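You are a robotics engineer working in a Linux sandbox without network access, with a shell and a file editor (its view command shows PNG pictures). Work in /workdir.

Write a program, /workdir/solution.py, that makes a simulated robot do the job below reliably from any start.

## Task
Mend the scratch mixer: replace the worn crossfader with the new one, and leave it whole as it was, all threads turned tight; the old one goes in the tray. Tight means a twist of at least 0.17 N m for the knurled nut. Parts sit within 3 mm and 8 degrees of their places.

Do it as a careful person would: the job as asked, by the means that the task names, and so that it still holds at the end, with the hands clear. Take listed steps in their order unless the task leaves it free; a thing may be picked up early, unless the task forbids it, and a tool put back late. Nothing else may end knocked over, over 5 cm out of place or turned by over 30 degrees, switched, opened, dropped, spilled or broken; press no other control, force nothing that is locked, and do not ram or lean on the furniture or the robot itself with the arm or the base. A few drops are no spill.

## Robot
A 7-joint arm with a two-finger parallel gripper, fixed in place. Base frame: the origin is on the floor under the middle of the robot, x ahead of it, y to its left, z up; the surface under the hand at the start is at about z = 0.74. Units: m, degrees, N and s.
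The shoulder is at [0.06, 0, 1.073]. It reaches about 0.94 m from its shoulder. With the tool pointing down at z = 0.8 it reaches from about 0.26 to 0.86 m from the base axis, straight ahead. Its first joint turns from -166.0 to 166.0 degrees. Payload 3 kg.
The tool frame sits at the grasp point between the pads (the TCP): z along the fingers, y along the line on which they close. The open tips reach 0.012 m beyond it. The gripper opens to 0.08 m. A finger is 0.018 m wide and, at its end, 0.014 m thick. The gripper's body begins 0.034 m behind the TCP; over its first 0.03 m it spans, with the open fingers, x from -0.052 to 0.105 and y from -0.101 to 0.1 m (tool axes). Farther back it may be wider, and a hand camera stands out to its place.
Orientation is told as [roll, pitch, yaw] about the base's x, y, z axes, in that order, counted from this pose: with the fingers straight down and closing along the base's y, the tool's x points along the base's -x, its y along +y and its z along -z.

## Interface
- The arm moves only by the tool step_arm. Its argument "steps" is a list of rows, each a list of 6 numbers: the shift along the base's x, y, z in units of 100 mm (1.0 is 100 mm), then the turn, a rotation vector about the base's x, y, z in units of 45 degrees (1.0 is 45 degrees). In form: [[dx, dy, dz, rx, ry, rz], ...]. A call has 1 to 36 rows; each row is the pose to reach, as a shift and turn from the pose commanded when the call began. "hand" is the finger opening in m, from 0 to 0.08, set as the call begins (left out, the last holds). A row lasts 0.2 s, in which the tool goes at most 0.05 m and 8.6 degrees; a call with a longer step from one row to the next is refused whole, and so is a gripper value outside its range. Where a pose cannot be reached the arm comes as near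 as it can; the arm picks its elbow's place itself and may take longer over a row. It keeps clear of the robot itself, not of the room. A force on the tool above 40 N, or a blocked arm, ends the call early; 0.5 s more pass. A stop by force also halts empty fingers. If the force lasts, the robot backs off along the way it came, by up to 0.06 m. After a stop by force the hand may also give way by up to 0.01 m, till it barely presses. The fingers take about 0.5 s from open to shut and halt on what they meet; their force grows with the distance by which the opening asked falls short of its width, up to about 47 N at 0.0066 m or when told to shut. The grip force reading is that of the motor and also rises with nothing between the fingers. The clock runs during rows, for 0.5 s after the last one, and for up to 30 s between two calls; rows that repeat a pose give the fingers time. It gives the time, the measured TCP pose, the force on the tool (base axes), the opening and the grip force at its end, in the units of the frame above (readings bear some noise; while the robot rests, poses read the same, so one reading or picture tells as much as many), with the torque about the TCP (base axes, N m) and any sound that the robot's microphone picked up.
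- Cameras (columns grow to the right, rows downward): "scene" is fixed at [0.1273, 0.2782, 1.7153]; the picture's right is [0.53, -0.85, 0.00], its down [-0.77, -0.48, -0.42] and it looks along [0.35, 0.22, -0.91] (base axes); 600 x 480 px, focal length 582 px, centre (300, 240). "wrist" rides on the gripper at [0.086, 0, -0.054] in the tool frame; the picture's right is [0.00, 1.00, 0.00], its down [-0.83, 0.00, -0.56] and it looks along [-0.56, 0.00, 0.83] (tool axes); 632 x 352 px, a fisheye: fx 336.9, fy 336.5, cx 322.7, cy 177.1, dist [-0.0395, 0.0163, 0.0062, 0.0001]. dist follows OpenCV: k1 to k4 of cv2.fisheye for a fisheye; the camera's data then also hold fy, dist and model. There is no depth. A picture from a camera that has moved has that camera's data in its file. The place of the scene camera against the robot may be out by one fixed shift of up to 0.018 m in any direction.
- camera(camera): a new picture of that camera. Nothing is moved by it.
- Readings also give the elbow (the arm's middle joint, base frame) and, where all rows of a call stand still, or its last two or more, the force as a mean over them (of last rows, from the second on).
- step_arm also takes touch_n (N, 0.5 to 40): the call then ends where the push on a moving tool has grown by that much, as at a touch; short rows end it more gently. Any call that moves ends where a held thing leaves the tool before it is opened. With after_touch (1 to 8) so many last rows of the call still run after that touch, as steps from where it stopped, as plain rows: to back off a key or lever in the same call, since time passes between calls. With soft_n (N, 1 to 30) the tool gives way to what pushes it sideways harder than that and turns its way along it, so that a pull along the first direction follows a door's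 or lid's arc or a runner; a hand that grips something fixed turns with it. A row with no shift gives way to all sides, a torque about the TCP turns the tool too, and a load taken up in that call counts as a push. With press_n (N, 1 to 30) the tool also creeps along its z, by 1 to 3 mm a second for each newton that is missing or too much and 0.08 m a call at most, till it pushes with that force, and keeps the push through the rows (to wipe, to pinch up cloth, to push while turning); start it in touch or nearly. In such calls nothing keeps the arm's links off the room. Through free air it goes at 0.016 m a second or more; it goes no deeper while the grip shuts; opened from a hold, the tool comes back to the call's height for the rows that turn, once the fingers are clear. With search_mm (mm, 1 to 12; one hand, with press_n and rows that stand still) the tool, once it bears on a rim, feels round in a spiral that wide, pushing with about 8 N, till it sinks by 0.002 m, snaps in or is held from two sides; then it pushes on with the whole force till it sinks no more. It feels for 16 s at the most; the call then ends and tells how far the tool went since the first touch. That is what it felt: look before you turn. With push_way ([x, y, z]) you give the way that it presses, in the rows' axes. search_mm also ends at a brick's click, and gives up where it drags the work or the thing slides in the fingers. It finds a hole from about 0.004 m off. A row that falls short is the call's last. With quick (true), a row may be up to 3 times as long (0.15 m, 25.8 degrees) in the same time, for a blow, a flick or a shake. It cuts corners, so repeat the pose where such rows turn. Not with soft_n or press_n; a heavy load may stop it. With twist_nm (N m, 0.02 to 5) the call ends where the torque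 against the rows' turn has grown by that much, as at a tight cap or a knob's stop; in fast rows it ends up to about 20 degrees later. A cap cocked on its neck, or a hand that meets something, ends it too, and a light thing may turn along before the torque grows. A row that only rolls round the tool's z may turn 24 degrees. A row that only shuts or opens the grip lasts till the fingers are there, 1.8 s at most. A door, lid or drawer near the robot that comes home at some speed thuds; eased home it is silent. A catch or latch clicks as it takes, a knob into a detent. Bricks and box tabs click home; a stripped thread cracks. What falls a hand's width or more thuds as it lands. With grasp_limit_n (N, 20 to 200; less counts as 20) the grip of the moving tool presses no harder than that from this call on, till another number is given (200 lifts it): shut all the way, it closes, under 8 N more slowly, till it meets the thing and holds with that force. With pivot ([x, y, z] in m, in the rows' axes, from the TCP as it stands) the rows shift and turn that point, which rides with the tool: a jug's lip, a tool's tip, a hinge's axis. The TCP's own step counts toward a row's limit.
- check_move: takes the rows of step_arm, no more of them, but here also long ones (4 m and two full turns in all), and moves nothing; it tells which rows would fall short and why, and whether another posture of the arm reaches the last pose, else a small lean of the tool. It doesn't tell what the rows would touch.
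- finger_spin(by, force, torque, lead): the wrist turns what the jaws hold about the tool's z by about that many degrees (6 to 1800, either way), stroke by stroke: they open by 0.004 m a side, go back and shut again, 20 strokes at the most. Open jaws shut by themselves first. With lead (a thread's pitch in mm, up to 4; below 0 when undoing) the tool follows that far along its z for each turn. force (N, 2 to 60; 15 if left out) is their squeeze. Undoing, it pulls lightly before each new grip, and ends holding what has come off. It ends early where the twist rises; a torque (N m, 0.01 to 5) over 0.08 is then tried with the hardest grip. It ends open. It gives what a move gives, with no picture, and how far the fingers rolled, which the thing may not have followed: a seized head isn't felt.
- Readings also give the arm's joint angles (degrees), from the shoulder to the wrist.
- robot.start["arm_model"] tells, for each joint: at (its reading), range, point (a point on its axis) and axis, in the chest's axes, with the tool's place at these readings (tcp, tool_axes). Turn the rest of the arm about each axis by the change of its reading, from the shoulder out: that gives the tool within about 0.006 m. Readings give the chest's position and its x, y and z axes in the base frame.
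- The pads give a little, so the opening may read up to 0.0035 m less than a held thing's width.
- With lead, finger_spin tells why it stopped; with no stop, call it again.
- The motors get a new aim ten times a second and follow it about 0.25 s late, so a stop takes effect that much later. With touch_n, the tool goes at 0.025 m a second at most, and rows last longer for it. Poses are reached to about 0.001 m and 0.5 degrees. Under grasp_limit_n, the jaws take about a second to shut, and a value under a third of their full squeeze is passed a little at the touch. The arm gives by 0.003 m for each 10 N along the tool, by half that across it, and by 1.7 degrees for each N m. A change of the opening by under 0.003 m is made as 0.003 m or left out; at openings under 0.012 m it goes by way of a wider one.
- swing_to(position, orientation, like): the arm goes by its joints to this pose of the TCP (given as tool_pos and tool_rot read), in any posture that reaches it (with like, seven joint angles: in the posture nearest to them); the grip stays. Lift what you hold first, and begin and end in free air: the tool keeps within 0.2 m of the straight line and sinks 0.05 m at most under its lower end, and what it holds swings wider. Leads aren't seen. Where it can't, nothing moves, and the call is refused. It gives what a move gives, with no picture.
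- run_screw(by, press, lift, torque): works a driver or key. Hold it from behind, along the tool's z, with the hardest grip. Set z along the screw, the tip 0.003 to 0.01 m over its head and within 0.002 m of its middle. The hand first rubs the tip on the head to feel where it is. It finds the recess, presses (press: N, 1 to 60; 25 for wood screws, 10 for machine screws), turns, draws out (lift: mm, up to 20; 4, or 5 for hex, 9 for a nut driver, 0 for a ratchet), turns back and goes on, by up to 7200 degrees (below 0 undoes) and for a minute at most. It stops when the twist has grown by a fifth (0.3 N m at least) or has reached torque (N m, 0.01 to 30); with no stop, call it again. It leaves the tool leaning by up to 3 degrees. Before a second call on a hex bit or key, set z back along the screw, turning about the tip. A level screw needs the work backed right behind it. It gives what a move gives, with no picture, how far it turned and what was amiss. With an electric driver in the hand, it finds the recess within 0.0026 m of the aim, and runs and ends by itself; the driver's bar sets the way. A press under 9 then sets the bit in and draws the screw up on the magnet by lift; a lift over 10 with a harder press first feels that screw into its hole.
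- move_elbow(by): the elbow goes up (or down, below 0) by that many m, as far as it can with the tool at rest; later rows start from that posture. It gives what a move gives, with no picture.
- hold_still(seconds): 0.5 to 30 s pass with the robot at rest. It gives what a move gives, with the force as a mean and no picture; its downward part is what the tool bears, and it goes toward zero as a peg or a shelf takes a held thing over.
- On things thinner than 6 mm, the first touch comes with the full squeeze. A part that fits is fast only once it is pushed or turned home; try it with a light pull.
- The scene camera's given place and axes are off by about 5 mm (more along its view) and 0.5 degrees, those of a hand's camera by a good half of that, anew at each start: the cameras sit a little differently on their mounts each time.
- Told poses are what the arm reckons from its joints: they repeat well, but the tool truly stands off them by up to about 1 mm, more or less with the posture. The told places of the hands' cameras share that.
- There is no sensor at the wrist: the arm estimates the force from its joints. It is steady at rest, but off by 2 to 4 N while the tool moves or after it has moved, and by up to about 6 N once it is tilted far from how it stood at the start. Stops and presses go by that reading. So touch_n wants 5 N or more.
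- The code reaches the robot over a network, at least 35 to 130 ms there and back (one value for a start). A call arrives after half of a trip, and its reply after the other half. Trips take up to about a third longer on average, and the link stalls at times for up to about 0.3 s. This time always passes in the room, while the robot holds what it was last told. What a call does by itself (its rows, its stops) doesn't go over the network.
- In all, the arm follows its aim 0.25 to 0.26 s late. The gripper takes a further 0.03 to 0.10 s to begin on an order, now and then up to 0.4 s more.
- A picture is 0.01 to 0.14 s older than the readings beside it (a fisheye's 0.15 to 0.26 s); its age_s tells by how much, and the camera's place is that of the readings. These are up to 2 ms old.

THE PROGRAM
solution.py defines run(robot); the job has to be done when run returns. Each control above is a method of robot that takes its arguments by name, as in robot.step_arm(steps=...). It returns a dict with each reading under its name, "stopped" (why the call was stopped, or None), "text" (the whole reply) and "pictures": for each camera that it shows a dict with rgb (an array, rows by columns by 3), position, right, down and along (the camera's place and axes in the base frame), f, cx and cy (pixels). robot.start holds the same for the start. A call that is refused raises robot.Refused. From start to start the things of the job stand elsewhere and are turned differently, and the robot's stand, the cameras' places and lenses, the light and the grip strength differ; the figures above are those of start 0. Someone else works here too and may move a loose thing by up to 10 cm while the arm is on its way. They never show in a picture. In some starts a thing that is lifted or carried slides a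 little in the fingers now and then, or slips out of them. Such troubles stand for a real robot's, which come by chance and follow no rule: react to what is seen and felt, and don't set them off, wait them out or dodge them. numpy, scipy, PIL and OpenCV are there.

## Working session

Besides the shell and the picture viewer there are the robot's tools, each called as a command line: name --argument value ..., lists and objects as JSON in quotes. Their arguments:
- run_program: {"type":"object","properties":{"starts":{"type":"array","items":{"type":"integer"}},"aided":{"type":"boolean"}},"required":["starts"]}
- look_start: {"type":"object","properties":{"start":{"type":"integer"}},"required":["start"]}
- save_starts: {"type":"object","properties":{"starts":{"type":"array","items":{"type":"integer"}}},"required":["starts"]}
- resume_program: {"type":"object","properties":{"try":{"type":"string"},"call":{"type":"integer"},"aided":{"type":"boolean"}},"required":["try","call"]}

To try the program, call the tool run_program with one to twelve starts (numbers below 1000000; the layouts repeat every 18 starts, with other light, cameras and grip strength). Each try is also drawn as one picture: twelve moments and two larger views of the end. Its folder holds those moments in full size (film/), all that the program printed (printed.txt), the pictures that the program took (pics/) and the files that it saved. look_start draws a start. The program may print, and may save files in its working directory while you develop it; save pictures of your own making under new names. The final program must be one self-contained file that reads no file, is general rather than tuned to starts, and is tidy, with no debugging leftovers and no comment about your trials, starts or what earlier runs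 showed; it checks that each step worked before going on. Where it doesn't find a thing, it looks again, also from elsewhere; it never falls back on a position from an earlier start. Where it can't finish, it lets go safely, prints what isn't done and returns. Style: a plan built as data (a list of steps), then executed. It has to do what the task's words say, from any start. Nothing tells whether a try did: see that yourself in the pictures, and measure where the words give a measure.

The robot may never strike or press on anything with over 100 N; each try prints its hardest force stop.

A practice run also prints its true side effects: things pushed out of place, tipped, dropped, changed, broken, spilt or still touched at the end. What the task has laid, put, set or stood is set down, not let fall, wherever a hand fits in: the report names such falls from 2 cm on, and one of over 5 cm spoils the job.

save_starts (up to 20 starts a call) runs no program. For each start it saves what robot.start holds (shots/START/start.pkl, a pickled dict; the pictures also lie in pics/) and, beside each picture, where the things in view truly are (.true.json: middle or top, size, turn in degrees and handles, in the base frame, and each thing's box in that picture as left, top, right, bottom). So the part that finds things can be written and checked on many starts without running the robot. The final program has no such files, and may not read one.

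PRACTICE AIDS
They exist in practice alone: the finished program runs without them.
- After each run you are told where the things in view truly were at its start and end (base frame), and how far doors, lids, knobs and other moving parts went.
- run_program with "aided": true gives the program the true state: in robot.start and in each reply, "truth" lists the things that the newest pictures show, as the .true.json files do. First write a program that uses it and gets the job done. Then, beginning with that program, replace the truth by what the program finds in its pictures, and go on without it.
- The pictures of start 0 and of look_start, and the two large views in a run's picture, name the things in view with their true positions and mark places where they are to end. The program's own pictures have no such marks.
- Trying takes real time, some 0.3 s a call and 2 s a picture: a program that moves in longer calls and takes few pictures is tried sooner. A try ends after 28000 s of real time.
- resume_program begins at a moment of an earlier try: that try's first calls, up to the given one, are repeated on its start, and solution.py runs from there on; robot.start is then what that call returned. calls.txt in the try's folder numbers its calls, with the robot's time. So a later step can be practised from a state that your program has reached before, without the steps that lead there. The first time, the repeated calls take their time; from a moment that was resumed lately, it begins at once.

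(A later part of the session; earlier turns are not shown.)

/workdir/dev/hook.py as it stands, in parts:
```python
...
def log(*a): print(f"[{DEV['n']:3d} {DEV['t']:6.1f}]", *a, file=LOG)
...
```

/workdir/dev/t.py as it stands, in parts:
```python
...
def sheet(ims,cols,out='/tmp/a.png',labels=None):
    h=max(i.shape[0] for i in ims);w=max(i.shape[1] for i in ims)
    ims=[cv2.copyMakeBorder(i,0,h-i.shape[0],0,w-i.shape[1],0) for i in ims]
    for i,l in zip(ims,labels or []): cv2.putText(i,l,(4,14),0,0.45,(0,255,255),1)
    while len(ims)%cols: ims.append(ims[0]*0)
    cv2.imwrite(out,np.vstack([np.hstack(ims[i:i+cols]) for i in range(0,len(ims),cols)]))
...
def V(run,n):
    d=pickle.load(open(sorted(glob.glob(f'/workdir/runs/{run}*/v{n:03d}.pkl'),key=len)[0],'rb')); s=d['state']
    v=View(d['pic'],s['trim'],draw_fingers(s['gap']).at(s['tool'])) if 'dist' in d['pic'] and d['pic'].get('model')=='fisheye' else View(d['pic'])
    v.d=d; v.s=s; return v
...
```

run_program --starts '[56,57,58,59,60,61,62,63]' --aided true

```text
start 56: the program ran to its end; ended at 463 s after 263 calls; force stops 0; side effects: none; picture: runs/035_start56/film.png
truly, at the start (base frame, m): scratch mixer middle [0.687, 0.442, 0.781], turned -96.0 degrees; fader cover middle [0.612, 0.451, 0.804], turned -96.0 degrees; fader cap middle [0.612, 0.451, 0.824], turned -96.0 degrees; new crossfader middle [0.465, 0.373, 0.751], turned 172.0 degrees; knurled nut middle [0.617, 0.501, 0.82], turned -96.0 degrees; knurled nut middle [0.606, 0.4, 0.82], turned -96.0 degrees; worn crossfader middle [0.612, 0.451, 0.805], turned -96.0 degrees; scrap tray top [0.578, 0.636, 0.744], turned -96.0 degrees; felt ring middle [0.535, -0.04, 0.749], turned -90.0 degrees; speaker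 driver middle [0.535, 0.04, 0.748], turned -90.0 degrees; end cap middle [0.464, -0.28, 0.76], turned -90.0 degrees; grille cap middle [0.63, 0.04, 0.75], turned -90.0 degrees; foam grip middle [0.52, -0.28, 0.76], turned -177.0 degrees; ear cup middle [0.655, -0.091, 0.753], turned -90.0 degrees; handle parts holder middle [0.52, -0.28, 0.748], turned -90.0 degrees; handle stem middle [0.576, -0.278, 0.757], turned -25.0 degrees
truly, at the end (base frame, m): scratch mixer middle [0.687, 0.444, 0.781], turned -96.0 degrees; fader cover middle [0.612, 0.453, 0.804], turned -96.0 degrees; fader cap middle [0.472, 0.467, 0.749], turned -75.0 degrees; new crossfader middle [0.692, 0.247, 0.765], turned -179.0 degrees; knurled nut middle [0.561, 0.431, 0.747], turned 59.0 degrees; knurled nut middle [0.692, 0.247, 0.748], turned -104.0 degrees; worn crossfader middle [0.611, 0.452, 0.805], turned -96.0 degrees; scrap tray top [0.578, 0.636, 0.744], turned -96.0 degrees; scratch mixer channel two fader middle [0.712, 0.401, 0.801], slid to 0.036 (shut 0.0, open 0.045); scratch mixer channel one fader middle [0.72, 0.481, 0.801], slid to 0.036 (shut 0.0, open 0.045); spare part holder middle [0.585, 0.26, 0.747], turned -90.0 degrees; scratch mixer channel two gain knob middle [0.762, 0.372, 0.803], turned to 0.0 degrees (shut -140.0, open 140.0); scratch mixer channel one gain knob middle [0.775, 0.499, 0.803], turned to 0.0 degrees (shut -140.0, open 140.0); tray middle [0.578, 0.636, 0.752], turned -96.0 degrees; leaflet middle [0.949, 0.444, 0.873], turned -89.0 degrees; grille cap middle [0.63, 0.04, 0.75], turned -90.0 degrees
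truly, parts that move: scratch mixer channel one fader slides from 0 (shut) to 45 (open) mm: 36 at the start, 36 to 36 on the way, 36 at the end; scratch mixer channel two fader slides from 0 (shut) to 45 (open) mm: 36 at the start, 36 to 36 on the way, 36 at the end; scratch mixer channel one gain knob turns from -140 (shut) to 140 (open) degrees: 0 at the start, 0 to 0 on the way, 0 at the end; scratch mixer channel two gain knob turns from -140 (shut) to 140 (open) degrees: 0 at the start, 0 to 0 on the way, 0 at the end
undo the left nut: the left nut slipped out of the fingers
undo the left nut: the left nut slipped out of the fingers
undo the left nut: the left nut is no longer where it was
undo the left nut: the left nut is no longer where it was
undo the left nut: the left nut is no longer where it was
undo the left nut: the left nut is no longer where it was
undo the left nut: the left nut is no longer where it was
undo the left nut: the left nut is no longer where it was
undo the left nut: the left nut is no longer where it was
undo the left nut: the left nut is no longer where it was
Not done: undo the left nut; lift off the cover; put the worn fader in the tray; plug in the new fader; put the cover back; do the left nut up tight; do the right nut up tight; push the cap on; take the hand away
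t=463 calls=263 cpu=52

start 57: the program ran to its end; ended at 820 s after 468 calls; force stops 1, the hardest at 40 N; side effects: none; picture: runs/035_start57/film.png
truly, at the start (base frame, m): scratch mixer middle [0.68, 0.472, 0.781], turned -88.0 degrees; fader cover middle [0.604, 0.47, 0.804], turned -88.0 degrees; fader cap middle [0.604, 0.47, 0.824], turned -88.0 degrees; new crossfader middle [0.472, 0.348, 0.751], turned -81.0 degrees; knurled nut middle [0.602, 0.52, 0.82], turned -88.0 degrees; knurled nut middle [0.605, 0.419, 0.82], turned -88.0 degrees; worn crossfader middle [0.604, 0.47, 0.805], turned -88.0 degrees; scrap tray top [0.542, 0.658, 0.744], turned -88.0 degrees; speaker driver middle [0.535, 0.04, 0.748], turned -90.0 degrees; felt ring middle [0.535, -0.04, 0.749], turned -90.0 degrees; spare part holder middle [0.585, 0.26, 0.747], turned -90.0 degrees; grille cap middle [0.63, 0.04, 0.75], turned -90.0 degrees
truly, at the end (base frame, m): scratch mixer middle [0.674, 0.471, 0.781], turned -87.0 degrees; fader cover middle [0.599, 0.466, 0.804], turned -87.0 degrees; fader cap middle [0.599, 0.467, 0.824], turned -87.0 degrees; new crossfader middle [0.599, 0.467, 0.805], turned -87.0 degrees; knurled nut middle [0.596, 0.517, 0.82], turned -170.0 degrees; knurled nut middle [0.601, 0.415, 0.82], turned -109.0 degrees; worn crossfader middle [0.542, 0.651, 0.764], turned -135.0 degrees; scrap tray top [0.542, 0.658, 0.744], turned -88.0 degrees; spare part holder middle [0.585, 0.26, 0.747], turned -90.0 degrees
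truly, parts that move: scratch mixer channel two fader slides from 0 (shut) to 45 (open) mm: 36 at the start, 36 to 36 on the way, 36 at the end; scratch mixer channel one fader slides from 0 (shut) to 45 (open) mm: 36 at the start, 36 to 36 on the way, 36 at the end; scratch mixer channel two gain knob turns from -140 (shut) to 140 (open) degrees: 0 at the start, 0 to 0 on the way, 0 at the end; scratch mixer channel one gain knob turns from -140 (shut) to 140 (open) degrees: 0 at the start, 0 to 0 on the way, 0 at the end
stand the new fader up: the new fader slipped out of the fingers
stand the new fader up: the new fader slipped out of the fingers
stand the new fader up: the new fader slipped out of the fingers
stand the new fader up: the new fader slipped out of the fingers
undo the left nut: the left nut slipped out of the fingers
Done: the new fader is in, the mixer is whole and the worn fader is in the tray.
t=820 calls=468 cpu=37

start 58: the program ran to its end; ended at 716 s after 397 calls; force stops 0; side effects: fader new on the floor; picture: runs/035_start58/film.png
truly, at the start (base frame, m): scratch mixer middle [0.534, 0.285, 0.781], turned -87.0 degrees; fader cover middle [0.458, 0.281, 0.804], turned -87.0 degrees; fader cap middle [0.458, 0.281, 0.824], turned -87.0 degrees; new crossfader middle [0.489, 0.091, 0.751], turned 64.0 degrees; knurled nut middle [0.455, 0.332, 0.82], turned -87.0 degrees; knurled nut middle [0.461, 0.23, 0.82], turned -87.0 degrees; worn crossfader middle [0.458, 0.281, 0.805], turned -87.0 degrees; scrap tray top [0.641, 0.503, 0.744], turned -62.0 degrees; scratch mixer channel two fader middle [0.565, 0.247, 0.801], slid to 0.036 (shut 0.0, open 0.045); scratch mixer channel two gain knob middle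 [0.619, 0.226, 0.803], turned to 0.0 degrees (shut -140.0, open 140.0); scratch mixer channel one fader middle [0.561, 0.327, 0.801], slid to 0.036 (shut 0.0, open 0.045); spare part holder middle [0.585, 0.11, 0.747], turned -90.0 degrees; scratch mixer channel one gain knob middle [0.612, 0.354, 0.803], turned to 0.0 degrees (shut -140.0, open 140.0); speaker driver middle [0.535, -0.11, 0.748], turned -90.0 degrees; grille cap middle [0.63, -0.11, 0.75], turned -90.0 degrees; felt ring middle [0.535, -0.19, 0.749], turned -90.0 degrees
truly, at the end (base frame, m): scratch mixer middle [0.533, 0.285, 0.781], turned -87.0 degrees; fader cover middle [0.457, 0.281, 0.804], turned -87.0 degrees; fader cap middle [0.551, -0.001, 0.749], turned -45.0 degrees; new crossfader middle [0.233, -0.178, 0.015], turned 54.0 degrees; knurled nut middle [0.455, 0.332, 0.82], turned -87.0 degrees; knurled nut middle [0.471, -0.002, 0.748], turned -109.0 degrees; worn crossfader middle [0.457, 0.281, 0.805], turned -87.0 degrees; scrap tray top [0.641, 0.503, 0.744], turned -62.0 degrees; end cap middle [0.464, -0.43, 0.76], turned -90.0 degrees; felt ring middle [0.535, -0.19, 0.749], turned -90.0 degrees; foam grip middle [0.52, -0.43, 0.76], turned -177.0 degrees
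truly, parts that move: scratch mixer channel two fader slides from 0 (shut) to 45 (open) mm: 36 at the start, 36 to 36 on the way, 36 at the end; scratch mixer channel two gain knob turns from -140 (shut) to 140 (open) degrees: 0 at the start, 0 to 0 on the way, -0 at the end; scratch mixer channel one fader slides from 0 (shut) to 45 (open) mm: 36 at the start, 36 to 36 on the way, 36 at the end; scratch mixer channel one gain knob turns from -140 (shut) to 140 (open) degrees: 0 at the start, 0 to 0 on the way, -0 at the end
stand the new fader up: the new fader slipped out of the fingers
stand the new fader up: the new fader is not to be found
stand the new fader up: the new fader is not to be found
stand the new fader up: the new fader is not to be found
stand the new fader up: the new fader is not to be found
stand the new fader up: the new fader is not to be found
stand the new fader up: the new fader is not to be found
stand the new fader up: the new fader is not to be found
stand the new fader up: the new fader is not to be found
stand the new fader up: the new fader is not to be found
Not done: stand the new fader up; undo the left nut; lift off the cover; put the worn fader in the tray; plug in the new fader; put the cover back; do the left nut up tight; do the right nut up tight; push the cap on; take the hand away
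t=716 calls=397 cpu=286

start 59: the program ran to its end; ended at 881 s after 507 calls; force stops 0; side effects: none; picture: runs/035_start59/film.png
truly, at the start (base frame, m): scratch mixer middle [0.583, 0.288, 0.781], turned -89.0 degrees; fader cover middle [0.507, 0.286, 0.804], turned -89.0 degrees; fader cap middle [0.507, 0.286, 0.824], turned -89.0 degrees; new crossfader middle [0.486, 0.094, 0.751], turned 109.0 degrees; knurled nut middle [0.506, 0.337, 0.82], turned -89.0 degrees; knurled nut middle [0.508, 0.235, 0.82], turned -89.0 degrees; worn crossfader middle [0.507, 0.286, 0.805], turned -89.0 degrees; scrap tray top [0.59, 0.522, 0.744], turned -90.0 degrees; scratch mixer channel two fader middle [0.613, 0.249, 0.801], slid to 0.036 (shut 0.0, open 0.045); scratch mixer channel one fader middle [0.611, 0.329, 0.801], slid to 0.036 (shut 0.0, open 0.045); scratch mixer channel two gain knob middle [0.666, 0.226, 0.803], turned to 0.0 degrees (shut -140.0, open 140.0); spare part holder middle [0.585, 0.11, 0.747], turned -90.0 degrees; scratch mixer channel one gain knob middle [0.663, 0.354, 0.803], turned to 0.0 degrees (shut -140.0, open 140.0)
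truly, at the end (base frame, m): scratch mixer middle [0.583, 0.288, 0.781], turned -89.0 degrees; fader cover middle [0.507, 0.286, 0.804], turned -89.0 degrees; fader cap middle [0.507, 0.267, 0.821], turned 91.0 degrees; new crossfader middle [0.486, 0.094, 0.751], turned 109.0 degrees; knurled nut middle [0.505, 0.337, 0.82], turned -89.0 degrees; knurled nut middle [0.508, 0.235, 0.82], turned -89.0 degrees; worn crossfader middle [0.507, 0.286, 0.805], turned -89.0 degrees; scrap tray top [0.59, 0.522, 0.744], turned -90.0 degrees; felt ring middle [0.535, -0.19, 0.749], turned -90.0 degrees; speaker driver middle [0.535, -0.11, 0.748], turned -90.0 degrees; grille cap middle [0.63, -0.11, 0.75], turned -90.0 degrees; ear cup middle [0.655, -0.241, 0.753], turned -90.0 degrees; ear pad middle [0.725, -0.115, 0.749], turned -90.0 degrees; handle stem middle [0.576, -0.428, 0.757], turned -25.0 degrees; foam grip middle [0.52, -0.43, 0.76], turned -177.0 degrees; handle parts holder middle [0.52, -0.43, 0.748], turned -90.0 degrees
truly, parts that move: scratch mixer channel two fader slides from 0 (shut) to 45 (open) mm: 36 at the start, 36 to 36 on the way, 36 at the end; scratch mixer channel one fader slides from 0 (shut) to 45 (open) mm: 36 at the start, 36 to 36 on the way, 36 at the end; scratch mixer channel two gain knob turns from -140 (shut) to 140 (open) degrees: 0 at the start, 0 to 0 on the way, -0 at the end; scratch mixer channel one gain knob turns from -140 (shut) to 140 (open) degrees: 0 at the start, 0 to 0 on the way, -0 at the end
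pull off the cap: the cap slipped out of the fingers
pull off the cap: the cap is not to be found
pull off the cap: the cap is not to be found
pull off the cap: the cap is not to be found
pull off the cap: the cap is not to be found
pull off the cap: the cap is not to be found
pull off the cap: the cap is not to be found
pull off the cap: the cap is not to be found
pull off the cap: the cap is not to be found
pull off the cap: the cap is not to be found
Not done: pull off the cap; undo the right nut; stand the new fader up; undo the left nut; lift off the cover; put the worn fader in the tray; plug in the new fader; put the cover back; do the left nut up tight; do the right nut up tight; push the cap on; take the hand away
t=881 calls=507 cpu=397

start 60: the program ran to its end; ended at 842 s after 486 calls; force stops 0; side effects: none; picture: runs/035_start60/film.png
truly, at the start (base frame, m): scratch mixer middle [0.514, 0.431, 0.781], turned -87.0 degrees; fader cover middle [0.438, 0.427, 0.804], turned -87.0 degrees; fader cap middle [0.438, 0.427, 0.824], turned -87.0 degrees; new crossfader middle [0.623, 0.198, 0.751], turned 41.0 degrees; knurled nut middle [0.435, 0.478, 0.82], turned -87.0 degrees; knurled nut middle [0.44, 0.376, 0.82], turned -87.0 degrees; worn crossfader middle [0.438, 0.427, 0.805], turned -87.0 degrees; scrap tray top [0.535, 0.631, 0.744], turned -82.0 degrees; scratch mixer channel two fader middle [0.545, 0.393, 0.801], slid to 0.036 (shut 0.0, open 0.045); scratch mixer channel one fader middle [0.541, 0.473, 0.801], slid to 0.036 (shut 0.0, open 0.045); spare part holder middle [0.535, 0.26, 0.747], turned -90.0 degrees; scratch mixer channel two gain knob middle [0.599, 0.371, 0.803], turned to 0.0 degrees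 (shut -140.0, open 140.0)
truly, at the end (base frame, m): scratch mixer middle [0.511, 0.432, 0.781], turned -87.0 degrees; fader cover middle [0.435, 0.429, 0.804], turned -87.0 degrees; fader cap middle [0.435, 0.429, 0.824], turned -87.0 degrees; new crossfader middle [0.435, 0.428, 0.805], turned -87.0 degrees; knurled nut middle [0.433, 0.479, 0.82], turned 153.0 degrees; knurled nut middle [0.437, 0.377, 0.82], turned -13.0 degrees; worn crossfader middle [0.537, 0.62, 0.764], turned -135.0 degrees; scrap tray top [0.535, 0.631, 0.744], turned -82.0 degrees; scratch mixer channel two fader middle [0.542, 0.393, 0.801], slid to 0.036 (shut 0.0, open 0.045); spare part holder middle [0.535, 0.26, 0.747], turned -90.0 degrees; scratch mixer channel one fader middle [0.538, 0.473, 0.801], slid to 0.036 (shut 0.0, open 0.045); scratch mixer channel two gain knob middle [0.595, 0.371, 0.803], turned to -0.0 degrees (shut -140.0, open 140.0)
truly, parts that move: scratch mixer channel two fader slides from 0 (shut) to 45 (open) mm: 36 at the start, 36 to 36 on the way, 36 at the end; scratch mixer channel one fader slides from 0 (shut) to 45 (open) mm: 36 at the start, 36 to 36 on the way, 36 at the end; scratch mixer channel two gain knob turns from -140 (shut) to 140 (open) degrees: 0 at the start, 0 to 0 on the way, -0 at the end; scratch mixer channel one gain knob turns from -140 (shut) to 140 (open) degrees: 0 at the start, 0 to 0 on the way, -0 at the end
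undo the right nut: the right nut slipped out of the fingers
stand the new fader up: the new fader slipped out of the fingers
stand the new fader up: the new fader slipped out of the fingers
stand the new fader up: the new fader slipped out of the fingers
undo the left nut: the left nut slipped out of the fingers
Done: the new fader is in, the mixer is whole and the worn fader is in the tray.
t=842 calls=486 cpu=41

start 61: the program ran to its end; ended at 986 s after 512 calls; force stops 0; side effects: none; picture: runs/035_start61/film.png
truly, at the start (base frame, m): scratch mixer middle [0.657, 0.383, 0.781], turned -85.0 degrees; fader cover middle [0.581, 0.376, 0.804], turned -85.0 degrees; fader cap middle [0.581, 0.376, 0.824], turned -85.0 degrees; new crossfader middle [0.674, 0.088, 0.751], turned -74.0 degrees; knurled nut middle [0.576, 0.427, 0.82], turned -85.0 degrees; knurled nut middle [0.586, 0.325, 0.82], turned -85.0 degrees; worn crossfader middle [0.581, 0.376, 0.805], turned -85.0 degrees; scrap tray top [0.628, 0.59, 0.744], turned -83.0 degrees; spare part holder middle [0.585, 0.21, 0.747], turned -90.0 degrees; scratch mixer channel two fader middle [0.69, 0.346, 0.801], slid to 0.036 (shut 0.0, open 0.045); speaker driver middle [0.535, -0.01, 0.748], turned -90.0 degrees; scratch mixer channel two gain knob middle [0.745, 0.327, 0.803], turned to 0.0 degrees (shut -140.0, open 140.0); scratch mixer channel one fader middle [0.682, 0.426, 0.801], slid to 0.036 (shut 0.0, open 0.045); grille cap middle [0.63, -0.01, 0.75], turned -90.0 degrees; felt ring middle [0.535, -0.09, 0.749], turned -90.0 degrees; scratch mixer channel one gain knob middle [0.732, 0.455, 0.803], turned to 0.0 degrees (shut -140.0, open 140.0)
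truly, at the end (base frame, m): scratch mixer middle [0.653, 0.379, 0.781], turned -81.0 degrees; fader cover middle [0.579, 0.368, 0.804], turned -82.0 degrees; fader cap middle [0.578, 0.367, 0.824], turned -81.0 degrees; new crossfader middle [0.578, 0.368, 0.805], turned -81.0 degrees; knurled nut middle [0.571, 0.418, 0.82], turned -109.0 degrees; knurled nut middle [0.586, 0.317, 0.82], turned -119.0 degrees; worn crossfader middle [0.644, 0.563, 0.755], turned -136.0 degrees; scrap tray top [0.628, 0.59, 0.744], turned -83.0 degrees; spare part holder middle [0.585, 0.21, 0.747], turned -90.0 degrees; speaker driver middle [0.535, -0.01, 0.748], turned -90.0 degrees
truly, parts that move: scratch mixer channel two fader slides from 0 (shut) to 45 (open) mm: 36 at the start, 36 to 36 on the way, 36 at the end; scratch mixer channel two gain knob turns from -140 (shut) to 140 (open) degrees: 0 at the start, 0 to 0 on the way, -0 at the end; scratch mixer channel one fader slides from 0 (shut) to 45 (open) mm: 36 at the start, 36 to 36 on the way, 36 at the end; scratch mixer channel one gain knob turns from -140 (shut) to 140 (open) degrees: 0 at the start, 0 to 0 on the way, -0 at the end
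undo the right nut: the right nut slipped out of the fingers
undo the right nut: the right nut slipped out of the fingers
undo the right nut: the right nut is still held fast
undo the right nut: the right nut slipped out of the fingers
stand the new fader up: the new fader slipped out of the fingers
undo the left nut: the left nut slipped out of the fingers
Done: the new fader is in, the mixer is whole and the worn fader is in the tray.
t=986 calls=512 cpu=34

start 62: the program ran to its end; ended at 841 s after 481 calls; force stops 0; side effects: none; picture: runs/035_start62/film.png
truly, at the start (base frame, m): scratch mixer middle [0.672, 0.458, 0.781], turned -95.0 degrees; fader cover middle [0.596, 0.464, 0.804], turned -95.0 degrees; fader cap middle [0.596, 0.464, 0.824], turned -95.0 degrees; new crossfader middle [0.578, 0.275, 0.751], turned 170.0 degrees; knurled nut middle [0.6, 0.515, 0.82], turned -95.0 degrees; knurled nut middle [0.592, 0.413, 0.82], turned -95.0 degrees; worn crossfader middle [0.596, 0.464, 0.805], turned -95.0 degrees; scrap tray top [0.555, 0.661, 0.744], turned -90.0 degrees; speaker driver middle [0.635, 0.04, 0.748], turned -90.0 degrees; felt ring middle [0.635, -0.04, 0.749], turned -90.0 degrees; grille cap middle [0.73, 0.04, 0.75], turned -90.0 degrees; ear cup middle [0.755, -0.091, 0.753], turned -90.0 degrees; end cap middle [0.564, -0.28, 0.76], turned -90.0 degrees; foam grip middle [0.62, -0.28, 0.76], turned -177.0 degrees; spare part holder middle [0.685, 0.26, 0.747], turned -90.0 degrees; handle parts holder middle [0.62, -0.28, 0.748], turned -90.0 degrees
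truly, at the end (base frame, m): scratch mixer middle [0.67, 0.455, 0.781], turned -94.0 degrees; fader cover middle [0.595, 0.46, 0.804], turned -94.0 degrees; fader cap middle [0.595, 0.46, 0.824], turned -94.0 degrees; new crossfader middle [0.594, 0.46, 0.805], turned -94.0 degrees; knurled nut middle [0.598, 0.511, 0.82], turned 178.0 degrees; knurled nut middle [0.591, 0.409, 0.82], turned 132.0 degrees; worn crossfader middle [0.557, 0.644, 0.764], turned -121.0 degrees; scrap tray top [0.555, 0.661, 0.744], turned -90.0 degrees
truly, parts that move: scratch mixer channel two fader slides from 0 (shut) to 45 (open) mm: 36 at the start, 36 to 36 on the way, 36 at the end; scratch mixer channel one fader slides from 0 (shut) to 45 (open) mm: 36 at the start, 36 to 36 on the way, 36 at the end; scratch mixer channel two gain knob turns from -140 (shut) to 140 (open) degrees: 0 at the start, 0 to 0 on the way, 0 at the end; scratch mixer channel one gain knob turns from -140 (shut) to 140 (open) degrees: 0 at the start, 0 to 0 on the way, 0 at the end
undo the right nut: the right nut slipped out of the fingers
undo the right nut: the right nut slipped out of the fingers
do the right nut up tight: the right nut slipped out of the fingers
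push the cap on: the cap slipped out of the fingers
push the cap on: the cap is not on its seat
push the cap on: the cap has slid in the fingers
Done: the new fader is in, the mixer is whole and the worn fader is in the tray.
t=841 calls=481 cpu=37

start 63: the program ran to its end; ended at 803 s after 472 calls; force stops 0; side effects: none; picture: runs/035_start63/film.png
truly, at the start (base frame, m): scratch mixer middle [0.623, 0.301, 0.781], turned -110.0 degrees; fader cover middle [0.551, 0.327, 0.804], turned -110.0 degrees; fader cap middle [0.551, 0.327, 0.824], turned -110.0 degrees; new crossfader middle [0.737, 0.008, 0.751], turned -70.0 degrees; knurled nut middle [0.569, 0.375, 0.82], turned -110.0 degrees; knurled nut middle [0.534, 0.279, 0.82], turned -110.0 degrees; worn crossfader middle [0.551, 0.327, 0.805], turned -110.0 degrees; scrap tray top [0.663, 0.53, 0.744], turned -97.0 degrees
truly, at the end (base frame, m): scratch mixer middle [0.622, 0.3, 0.781], turned -110.0 degrees; fader cover middle [0.551, 0.326, 0.804], turned -110.0 degrees; fader cap middle [0.55, 0.326, 0.823], turned -110.0 degrees; new crossfader middle [0.55, 0.326, 0.805], turned -110.0 degrees; knurled nut middle [0.567, 0.374, 0.82], turned -177.0 degrees; knurled nut middle [0.533, 0.278, 0.82], turned -140.0 degrees; worn crossfader middle [0.668, 0.503, 0.759], turned -137.0 degrees; scrap tray top [0.663, 0.53, 0.744], turned -97.0 degrees; scratch mixer channel two fader middle [0.636, 0.253, 0.801], slid to 0.036 (shut 0.0, open 0.045); scratch mixer channel two gain knob middle [0.677, 0.212, 0.803], turned to -0.0 degrees (shut -140.0, open 140.0)
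truly, parts that move: scratch mixer channel one fader slides from 0 (shut) to 45 (open) mm: 36 at the start, 36 to 36 on the way, 36 at the end; scratch mixer channel two fader slides from 0 (shut) to 45 (open) mm: 36 at the start, 36 to 36 on the way, 36 at the end; scratch mixer channel one gain knob turns from -140 (shut) to 140 (open) degrees: 0 at the start, 0 to 0 on the way, -0 at the end; scratch mixer channel two gain knob turns from -140 (shut) to 140 (open) degrees: 0 at the start, 0 to 0 on the way, -0 at the end
pull off the cap: the cap slipped out of the fingers
stand the new fader up: the new fader slipped out of the fingers
stand the new fader up: the new fader slipped out of the fingers
stand the new fader up: the new fader slipped out of the fingers
undo the left nut: the left nut slipped out of the fingers
lift off the cover: the cover slipped out of the fingers
Done: the new fader is in, the mixer is whole and the worn fader is in the tray.
t=803 calls=472 cpu=40
```

```bash
cd /workdir && grep -n -A34 ">>>>> DROP" runs/035_start56/log.txt | tail -40 | cut -c1-210; echo; grep -B8 -A3 ">>>>> DROP" runs/035_start58/log.txt | cut -c1-210; echo;  grep -A22 ">>>>> DROP" runs/035_start59/log.txt | cut -c1-210
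```

```text
227-[179  352.2]    x12 {'hand': 0.033} [616.9, 503.0, 833.5] [0.2, 0.2, -41.2] F [-0.6, -1.0, -0.4] gap 32.7 J 64 59 -34 71 34 59 67 
228-[180  355.5]    x12 {'hand': 0.016} [616.9, 504.5, 834.6] [-0.1, 0.1, -150.9] F [0.5, 2.5, -0.6] gap 23.8 J 36 53 8 72 -7 54 -163 
229-[181  358.7]    x12 {'hand': 0.033} [617.4, 502.4, 833.9] [0.2, 0.0, -41.3] F [-0.1, 1.1, 0.4] gap 32.8 J 64 58 -33 71 33 59 68 
230-[182  362.0]    x12 {'hand': 0.016} [617.0, 504.6, 834.4] [0.0, 0.4, -150.5] F [-0.9, 1.8, -1.7] gap 23.8 J 36 53 8 72 -8 54 -163 
--
237:[188  370.8] >>>>> DROP left nut (536.5 394.4 851.4 yaw -100.8 tilt 0.1)
238-[189  371.6]    x1 {'hand': 0.044} [519.8, 371.8, 867.1] [0.0, 0.1, 78.2] F [0.4, 0.4, 0.5] gap 43.8 J 57 25 -18 118 12 38 -47 heard: thud
239-[189  371.6] !!!!! SETBACK the left nut slipped out of the fingers
240-[190  372.6]    x2  [520.3, 372.0, 872.0] [0.0, 0.2, 78.2] F [1.0, -0.5, -1.4] gap 43.8 J 57 24 -19 118 12 39 -47 
241-[191  372.6] chose cost 0.06 (best 0.06) (519.9 372.2 865.0 yaw -99.4 tilt 180.0) wind 0
242-[192  373.8]    x2 {'hand': 0.08} [520.8, 372.5, 865.6] [0.1, 0.2, 80.2] F [-1.1, -0.3, -0.2] gap 79.8 J 57 25 -18 117 12 38 -49 
243-[193  373.8]    view 35 wrist
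244-[193  373.8] sightings left nut []
245-[193  373.8] shows left nut False 0.10 [] (519.9 372.1 850.8 yaw -101.8 tilt 0.1) TRUE d=[-41.1, -58.8, 111.4] yaw 59.0 tilt 180
246-[194  373.8] chose cost 0.02 (best 0.02) (505.9 341.4 940.0 yaw -114.4 tilt 180.0) wind -13
247-[195  375.6]    x3 {'hand': 0.08} [505.6, 342.1, 939.8] [-0.1, -0.1, 65.8] F [0.7, 0.0, -1.5] gap 79.8 J 60 13 -23 123 7 44 -33 
248-[196  375.6]    view 36 wrist
249-[196  375.6] sightings left nut [('0.51', '(560.0 430.2 755.0 yaw -8.5 tilt 180.0)'), ('0.48', '(473.7 450.5 752.0 yaw -172.7 tilt 90.0)'), ('0.44', '(677.1 245.8 740.0 yaw -3.7 tilt 0.0)'), ('0.40', '(669.
250-[197  375.6] chose cost 0.01 (best 0.01) (560.0 430.2 865.0 yaw -97.5 tilt 180.0) wind 0
251-[198  381.3]    x4 {'hand': 0.08} [559.6, 430.8, 865.5] [0.2, -0.1, 82.4] F [-0.1, -2.2, -0.9] gap 79.8 J 56 35 -16 101 13 45 -50 
252-[199  381.3]    view 37 wrist
253-[199  381.3] sightings left nut [('0.59', '(561.1 432.9 755.0 yaw -0.7 tilt 180.0)')]
254-[199  381.3] shows left nut True 0.12 ['0.59', '0.49'] (561.1 432.9 755.0 yaw -0.7 tilt 180.0) TRUE d=[0.1, 1.9, 0.5] yaw 59.0 tilt 180
255-[199  381.3] none of cost 17.17
256-[200  381.3] chose cost 34.74 (best 34.74) (561.1 432.9 755.0 yaw 179.3 tilt 180.0) wind -83
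257-[201  385.9]    x8 {'hand': 0.045} [561.2, 432.2, 809.7] [0.0, 0.0, -0.7] F [-0.1, 0.0, -0.4] gap 44.8 J 67 45 -29 99 29 43 23 
258-[202  385.9]    view 38 wrist
259-[202  385.9] shows left nut False 0.41 [] (561.1 432.9 755.0 yaw -90.7 tilt 180.0) TRUE d=[0.1, 1.9, 0.5] yaw 59.0 tilt 180
260-[202  385.9] !!!!! SETBACK the left nut is no longer where it was
261-[203  387.1]    x1 {'hand': 0.0608} [561.2, 432.1, 809.6] [0.0, 0.0, -0.7] F [-0.1, 0.2, -0.4] gap 60.8 J 67 45 -29 99 29 43 23 
262-[204  388.7]    x5  [561.1, 432.7, 864.8] [0.0, 0.0, -0.7] F [0.4, -0.6, 0.1] gap 60.8 J 68 39 -31 100 26 48 25 
263-[205  388.7] chose cost 0.01 (best 0.01) (561.1 432.9 865.0 yaw -97.3 tilt 180.0) wind 0
264-[206  390.7]    x6 {'hand': 0.08} [561.4, 433.1, 865.6] [0.0, 0.2, 82.4] F [-0.6, -1.3, 0.4] gap 79.8 J 56 35 -17 100 13 45 -49 
265-[207  390.7]    view 39 wrist
266-[207  390.7] sightings left nut [('0.58', '(560.8 431.4 755.0 yaw -2.8 tilt 180.0)')]
267-[207  390.7] shows left nut True 0.58 ['0.58', '0.49'] (560.8 431.4 755.0 yaw -93.8 tilt 180.0) TRUE d=[-0.2, 0.4, 0.5] yaw 59.0 tilt 180
268-[207  390.7] none of cost 17.47
269-[208  390.7] chose cost 32.23 (best 32.23) (560.8 431.4 755.0 yaw 176.2 tilt 180.0) wind -86
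270-[209  395.6]    x8 {'hand': 0.045} [561.0, 431.5, 809.7] [0.0, -0.2, -3.8] F [0.5, -0.2, -1.0] gap 44.8 J 67 45 -29 99 30 43 26 
271-[210  395.6]    view 40 wrist


[ 40   56.5] >>>>> DROP cap (507.6 256.1 852.3 yaw -84.0 tilt 0.1)
[ 41   57.9]    x1 {'hand': 0.0347} [508.8, 225.6, 867.2] [-0.1, 0.0, 10.5] F [0.2, 3.1, 2.3] gap 34.7 J 57 14 -29 136 13 31 6 
[ 41   57.9] !!!!! SETBACK the cap slipped out of the fingers
[ 42   58.9]    x2  [509.1, 225.8, 871.6] [-0.1, 0.0, 10.5] F [-1.3, 2.6, -1.0] gap 34.7 J 57 13 -29 136 12 31 7 
[ 43   58.9] chose cost 0.07 (best 0.07) (509.0 225.6 865.0 yaw -156.1 tilt 180.0) wind -45
[ 44   60.5]    x2 {'hand': 0.08} [508.9, 226.0, 864.0] [-0.1, 0.1, 23.9] F [-1.1, 3.1, 0.1] gap 79.7 J 54 14 -26 136 12 30 -6 
[ 45   60.5]    view 16 wrist
[ 45   60.5] sightings cap [('0.45', '(472.1 198.6 806.9 yaw 90.7 tilt 90.0)'), ('0.39', '(472.5 200.0 806.9 yaw 81.5 tilt 90.0)'), ('0.37', '(579.5 252.4 802.5 yaw -52.4 tilt 90.0)'), ('0.36', '(578.8 236.0 79
[ 45   60.5] shows cap False 0.21 ['0.45', '0.39', '0.37', '0.36', '0.34', '0.36'] (509.0 225.6 852.9 yaw -79.5 tilt 0.1) TRUE d=[2.0, -41.4, 40.4] yaw 91.0 tilt 110
[ 46   60.5] chose cost 0.08 (best 0.08) (454.1 201.3 865.0 yaw -156.1 tilt 180.0) wind -45
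[ 47   65.9]    x5 {'hand': 0.08} [454.2, 201.2, 865.3] [0.3, -0.1, 23.9] F [2.7, 0.2, -1.0] gap 79.7 J 56 6 -28 148 7 26 -2 
[ 48   65.9]    view 17 wrist
[ 48   65.9] sightings cap [('0.42', '(503.2 199.4 806.9 yaw 81.6 tilt 90.0)'), ('0.41', '(501.2 198.3 806.9 yaw 85.4 tilt 90.0)'), ('0.40', '(509.0 261.0 820.5 yaw -134.9 tilt 90.0)'), ('0.39', '(511.4 214.5 8
[ 48   65.9] shows cap False 0.00 ['0.42', '0.41', '0.40', '0.39', '0.38', '0.38', '0.32'] (509.0 225.6 852.9 yaw -79.5 tilt 0.1) TRUE d=[2.0, -41.4, 40.4] yaw 91.0 tilt 110
[ 49   65.9] chose cost 0.02 (best 0.02) (489.1 198.3 940.0 yaw -126.1 tilt 180.0) wind -13
[ 50   69.8]    x3 {'hand': 0.08} [489.3, 198.2, 940.1] [-0.2, -0.1, 54.1] F [-1.3, 1.2, 0.1] gap 79.7 J 53 -1 -29 141 -1 39 -28 
[ 51   69.8]    view 18 wrist
[ 51   69.8] sightings cap [('0.52', '(476.8 116.8 740.0 yaw 22.1 tilt 0.0)'), ('0.40', '(481.1 409.0 751.9 yaw 174.8 tilt 90.0)'), ('0.32', '(580.0 301.7 795.0 yaw 63.0 tilt 0.0)')]
[ 52   69.8] chose cost 0.01 (best 0.01) (476.8 116.8 865.0 yaw -121.2 tilt 180.0) wind 0
[ 53   75.7]    x4 {'hand': 0.08} [476.7, 117.0, 864.5] [0.2, 0.0, 58.7] F [-0.7, 2.8, -0.6] gap 79.7 J 48 4 -31 150 6 25 -47 
[ 54   75.7]    view 19 wrist
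[ 54   75.7] sightings cap [('0.32', '(501.5 103.5 747.5 yaw -25.8 tilt 90.0)'), ('0.32', '(501.5 103.5 747.5 yaw -25.9 tilt 90.0)')]
[ 54   75.7] shows cap False 0.00 ['0.32', '0.32', '0.24'] (509.0 225.6 852.9 yaw -79.5 tilt 0.1) TRUE d=[2.0, -41.4, 40.4] yaw 91.0 tilt 110
```

```bash
cd /workdir && grep -B7 -A4 "SETBACK the new fader slipped" runs/035_start58/log.txt | cut -c1-230; cat > /tmp/q.py <<'EOF'
exec(open('/workdir/dev/t.py').read())
ims=[]
for run,n in (('035_start56',37),('035_start56',38),('035_start59',16),('035_start59',17)):
    v=V(run,n); im=(v.rgb-2); im=im*200/np.percentile(im,99); ims.append(im.clip(0,255).astype(np.uint8)[...,::-1].copy())
sheet(ims,2)
EOF
python3 /tmp/q.py
```

```text
[ 93  166.0]    x12 {'touch_n': 7} [486.4, 92.9, 765.5] [0.0, 0.0, 64.5] F [-0.1, 0.9, 1.8] gap 39.7 J 29 23 -12 146 23 12 -69 
[ 94  167.3]    x1 {'hand': 0} [486.4, 92.9, 765.4] [0.0, 0.0, 64.5] F [0.0, 0.7, 1.4] gap 13.0 J 29 23 -12 146 23 12 -69 
[ 95  167.3]    view 23 wrist
[ 95  167.3] in hand new fader True [0.84, 0.81, 0.82] off [ 0.1  0.  -0.6] [0. 0. 0.] TRUE d=[0.1, 0.4, 0.0] yaw 65.0 tilt 90
[ 96  169.0]    x5  [486.0, 92.9, 820.9] [0.0, 0.0, 64.5] F [-1.5, 0.6, -1.7] gap 13.0 J 35 13 -20 148 13 19 -61 
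[ 97  169.0] chose cost 1.29 (best 1.29) (709.7 16.2 757.0 yaw 75.0 tilt 128.0) wind -151
[ 98  171.0]    x15  [530.9, 78.5, 864.8] [0.1, 0.1, 48.4] F [-1.3, 0.4, 0.8] gap 0.0 J 35 10 -25 141 9 28 -45 stopped in row 5: the held thing left the tool; the commanded pose is now the measured one
[ 98  171.0] !!!!! SETBACK the new fader slipped out of the fingers
[ 99  172.0]    x2  [530.7, 78.3, 870.0] [0.0, 0.0, 48.4] F [0.4, 0.8, -0.9] gap 0.0 J 35 9 -25 141 8 29 -45 heard: thud, thud
[100  172.0] chose cost 0.12 (best 0.12) (533.1 76.3 865.0 yaw -126.9 tilt 180.0) wind 0
[101  173.0]    x2 {'hand': 0.08} [532.9, 75.9, 864.8] [0.0, 0.1, 53.4] F [-1.9, 1.4, 0.3] gap 79.5 J 34 10 -24 141 9 28 -50 
[102  173.0]    view 24 wrist
```

View /tmp/a.png

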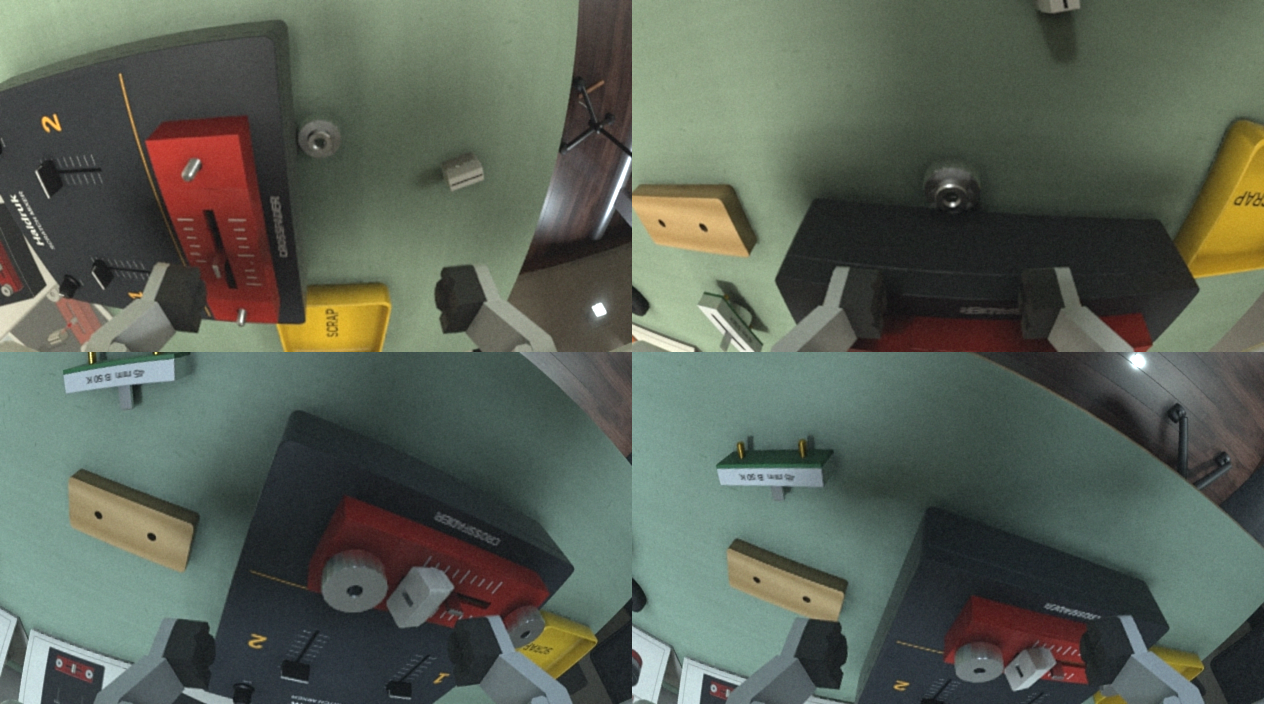

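```bash
cd /workdir && cat > /tmp/sl.py <<'EOF'
import glob,re
for f in sorted(glob.glob('/workdir/runs/0[23]*/log.txt')):
    L=open(f).read().split('\n')
    for i,l in enumerate(L):
        if 'slipped out' in l and not any('DROP' in x for x in L[max(0,i-3):i]):
            name=re.search(r'the (.*) slipped',l).group(1)
            mv=[x for x in L[max(0,i-8):i] if re.search(r'\] +x\d+',x)]
            P=lambda x:re.search(r'(x\d+) .*?(\[[-\d., ]+\]) \[',x).groups()
            row=re.search(r'row (\d+)',mv[-1])
            nxt=[x for x in L[i:i+60] if f'shows {name} True' in x or f'standoff {name}' in x]
            print(f.split('/')[-2],name,'from',P(mv[-2])[1] if len(mv)>1 else '',P(mv[-1]),row and row.group(1),'->',re.search(r'\(.*?\)',nxt[0]).group(0) if nxt and '(' in nxt[0] else (nxt[0][13:40] if nxt else None))
EOF
python3 /tmp/sl.py
```

```text
023_start17 new fader from [449.7, 57.2, 766.3] ('x5', '[449.0, 57.1, 811.8]') 4 -> (443.9 58.1 751.0 yaw -105.3 tilt 90.0)
024_start22 left nut from [470.7, 118.9, 811.1] ('x3', '[470.7, 119.4, 780.4]') 3 -> (470.5 119.2 740.0 yaw -3.8 tilt 0.0)
024_start23 right nut from [476.5, -92.1, 810.8] ('x15', '[496.3, 148.0, 868.2]') 12 -> (492.3 108.2 740.0 yaw 172.2 tilt 0.0)
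024_start23 cap from [517.4, -13.3, 809.1] ('x14', '[507.6, 159.7, 867.5]') 9 -> (492.1 119.5 740.0 yaw -49.6 tilt 0.0)
027_start33 cap from [538.6, 137.1, 754.6] ('x5', '[538.9, 136.5, 809.1]') 5 -> (552.0 157.3 751.9 yaw 149.7 tilt 90.0)
027_start34 new fader from [489.2, 20.8, 820.3] ('x23', '[494.8, 17.5, 864.6]') 9 -> (500.2 13.4 751.0 yaw -130.4 tilt 90.0)
027_start34 right nut from [684.1, 108.0, 756.0] ('x5', '[683.7, 108.3, 809.0]') 4 -> (683.1 109.0 740.0 yaw -179.4 tilt 0.0)
027_start34 right nut from [683.0, 109.0, 810.6] ('x13', '[603.5, 156.2, 866.4]') 7 -> (648.5 169.9 755.0 yaw 4.6 tilt 180.0)
030_start33 cover from [657.2, 38.4, 753.8] ('x5', '[656.9, 38.1, 800.0]') 4 -> (657.4 37.9 740.0 yaw -134.9 tilt 0.0)
030_start34 new fader from [685.3, 126.1, 769.2] ('x5', '[684.7, 126.2, 823.4]') 5 -> (689.7 109.2 751.0 yaw 16.9 tilt 90.0)
030_start38 cover from [713.3, 146.3, 809.0] ('x15', '[707.2, 162.7, 863.8]') 4 -> (695.3 167.2 740.0 yaw -128.2 tilt 0.0)
033_start46 left nut from [606.1, -310.0, 755.7] ('x5', '[605.8, -309.4, 811.2]') 5 -> (605.7 -308.8 740.0 yaw 179.7 tilt 0.0)
033_start52 new fader from [489.5, 19.5, 821.0] ('x23', '[504.3, 12.1, 865.6]') 18 -> (505.6 19.4 751.0 yaw -31.7 tilt 90.0)
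033_start52 right nut from [724.2, 27.2, 811.3] ('x16', '[531.5, 180.7, 867.8]') 12 -> (565.5 155.4 752.9 yaw -172.0 tilt 1.6)
033_start54 left nut from [379.7, 471.2, 872.0] ('x12', '[373.9, 250.6, 811.6]') 12 -> (374.3 249.5 740.0 yaw 172.1 tilt 0.0)
035_start58 new fader from [486.0, 92.9, 820.9] ('x15', '[530.9, 78.5, 864.8]') 5 -> None
035_start63 new fader from [713.8, 14.1, 757.5] ('x5', '[713.9, 13.8, 812.0]') 5 -> (716.6 18.3 751.0 yaw -12.7 tilt 90.0)
```

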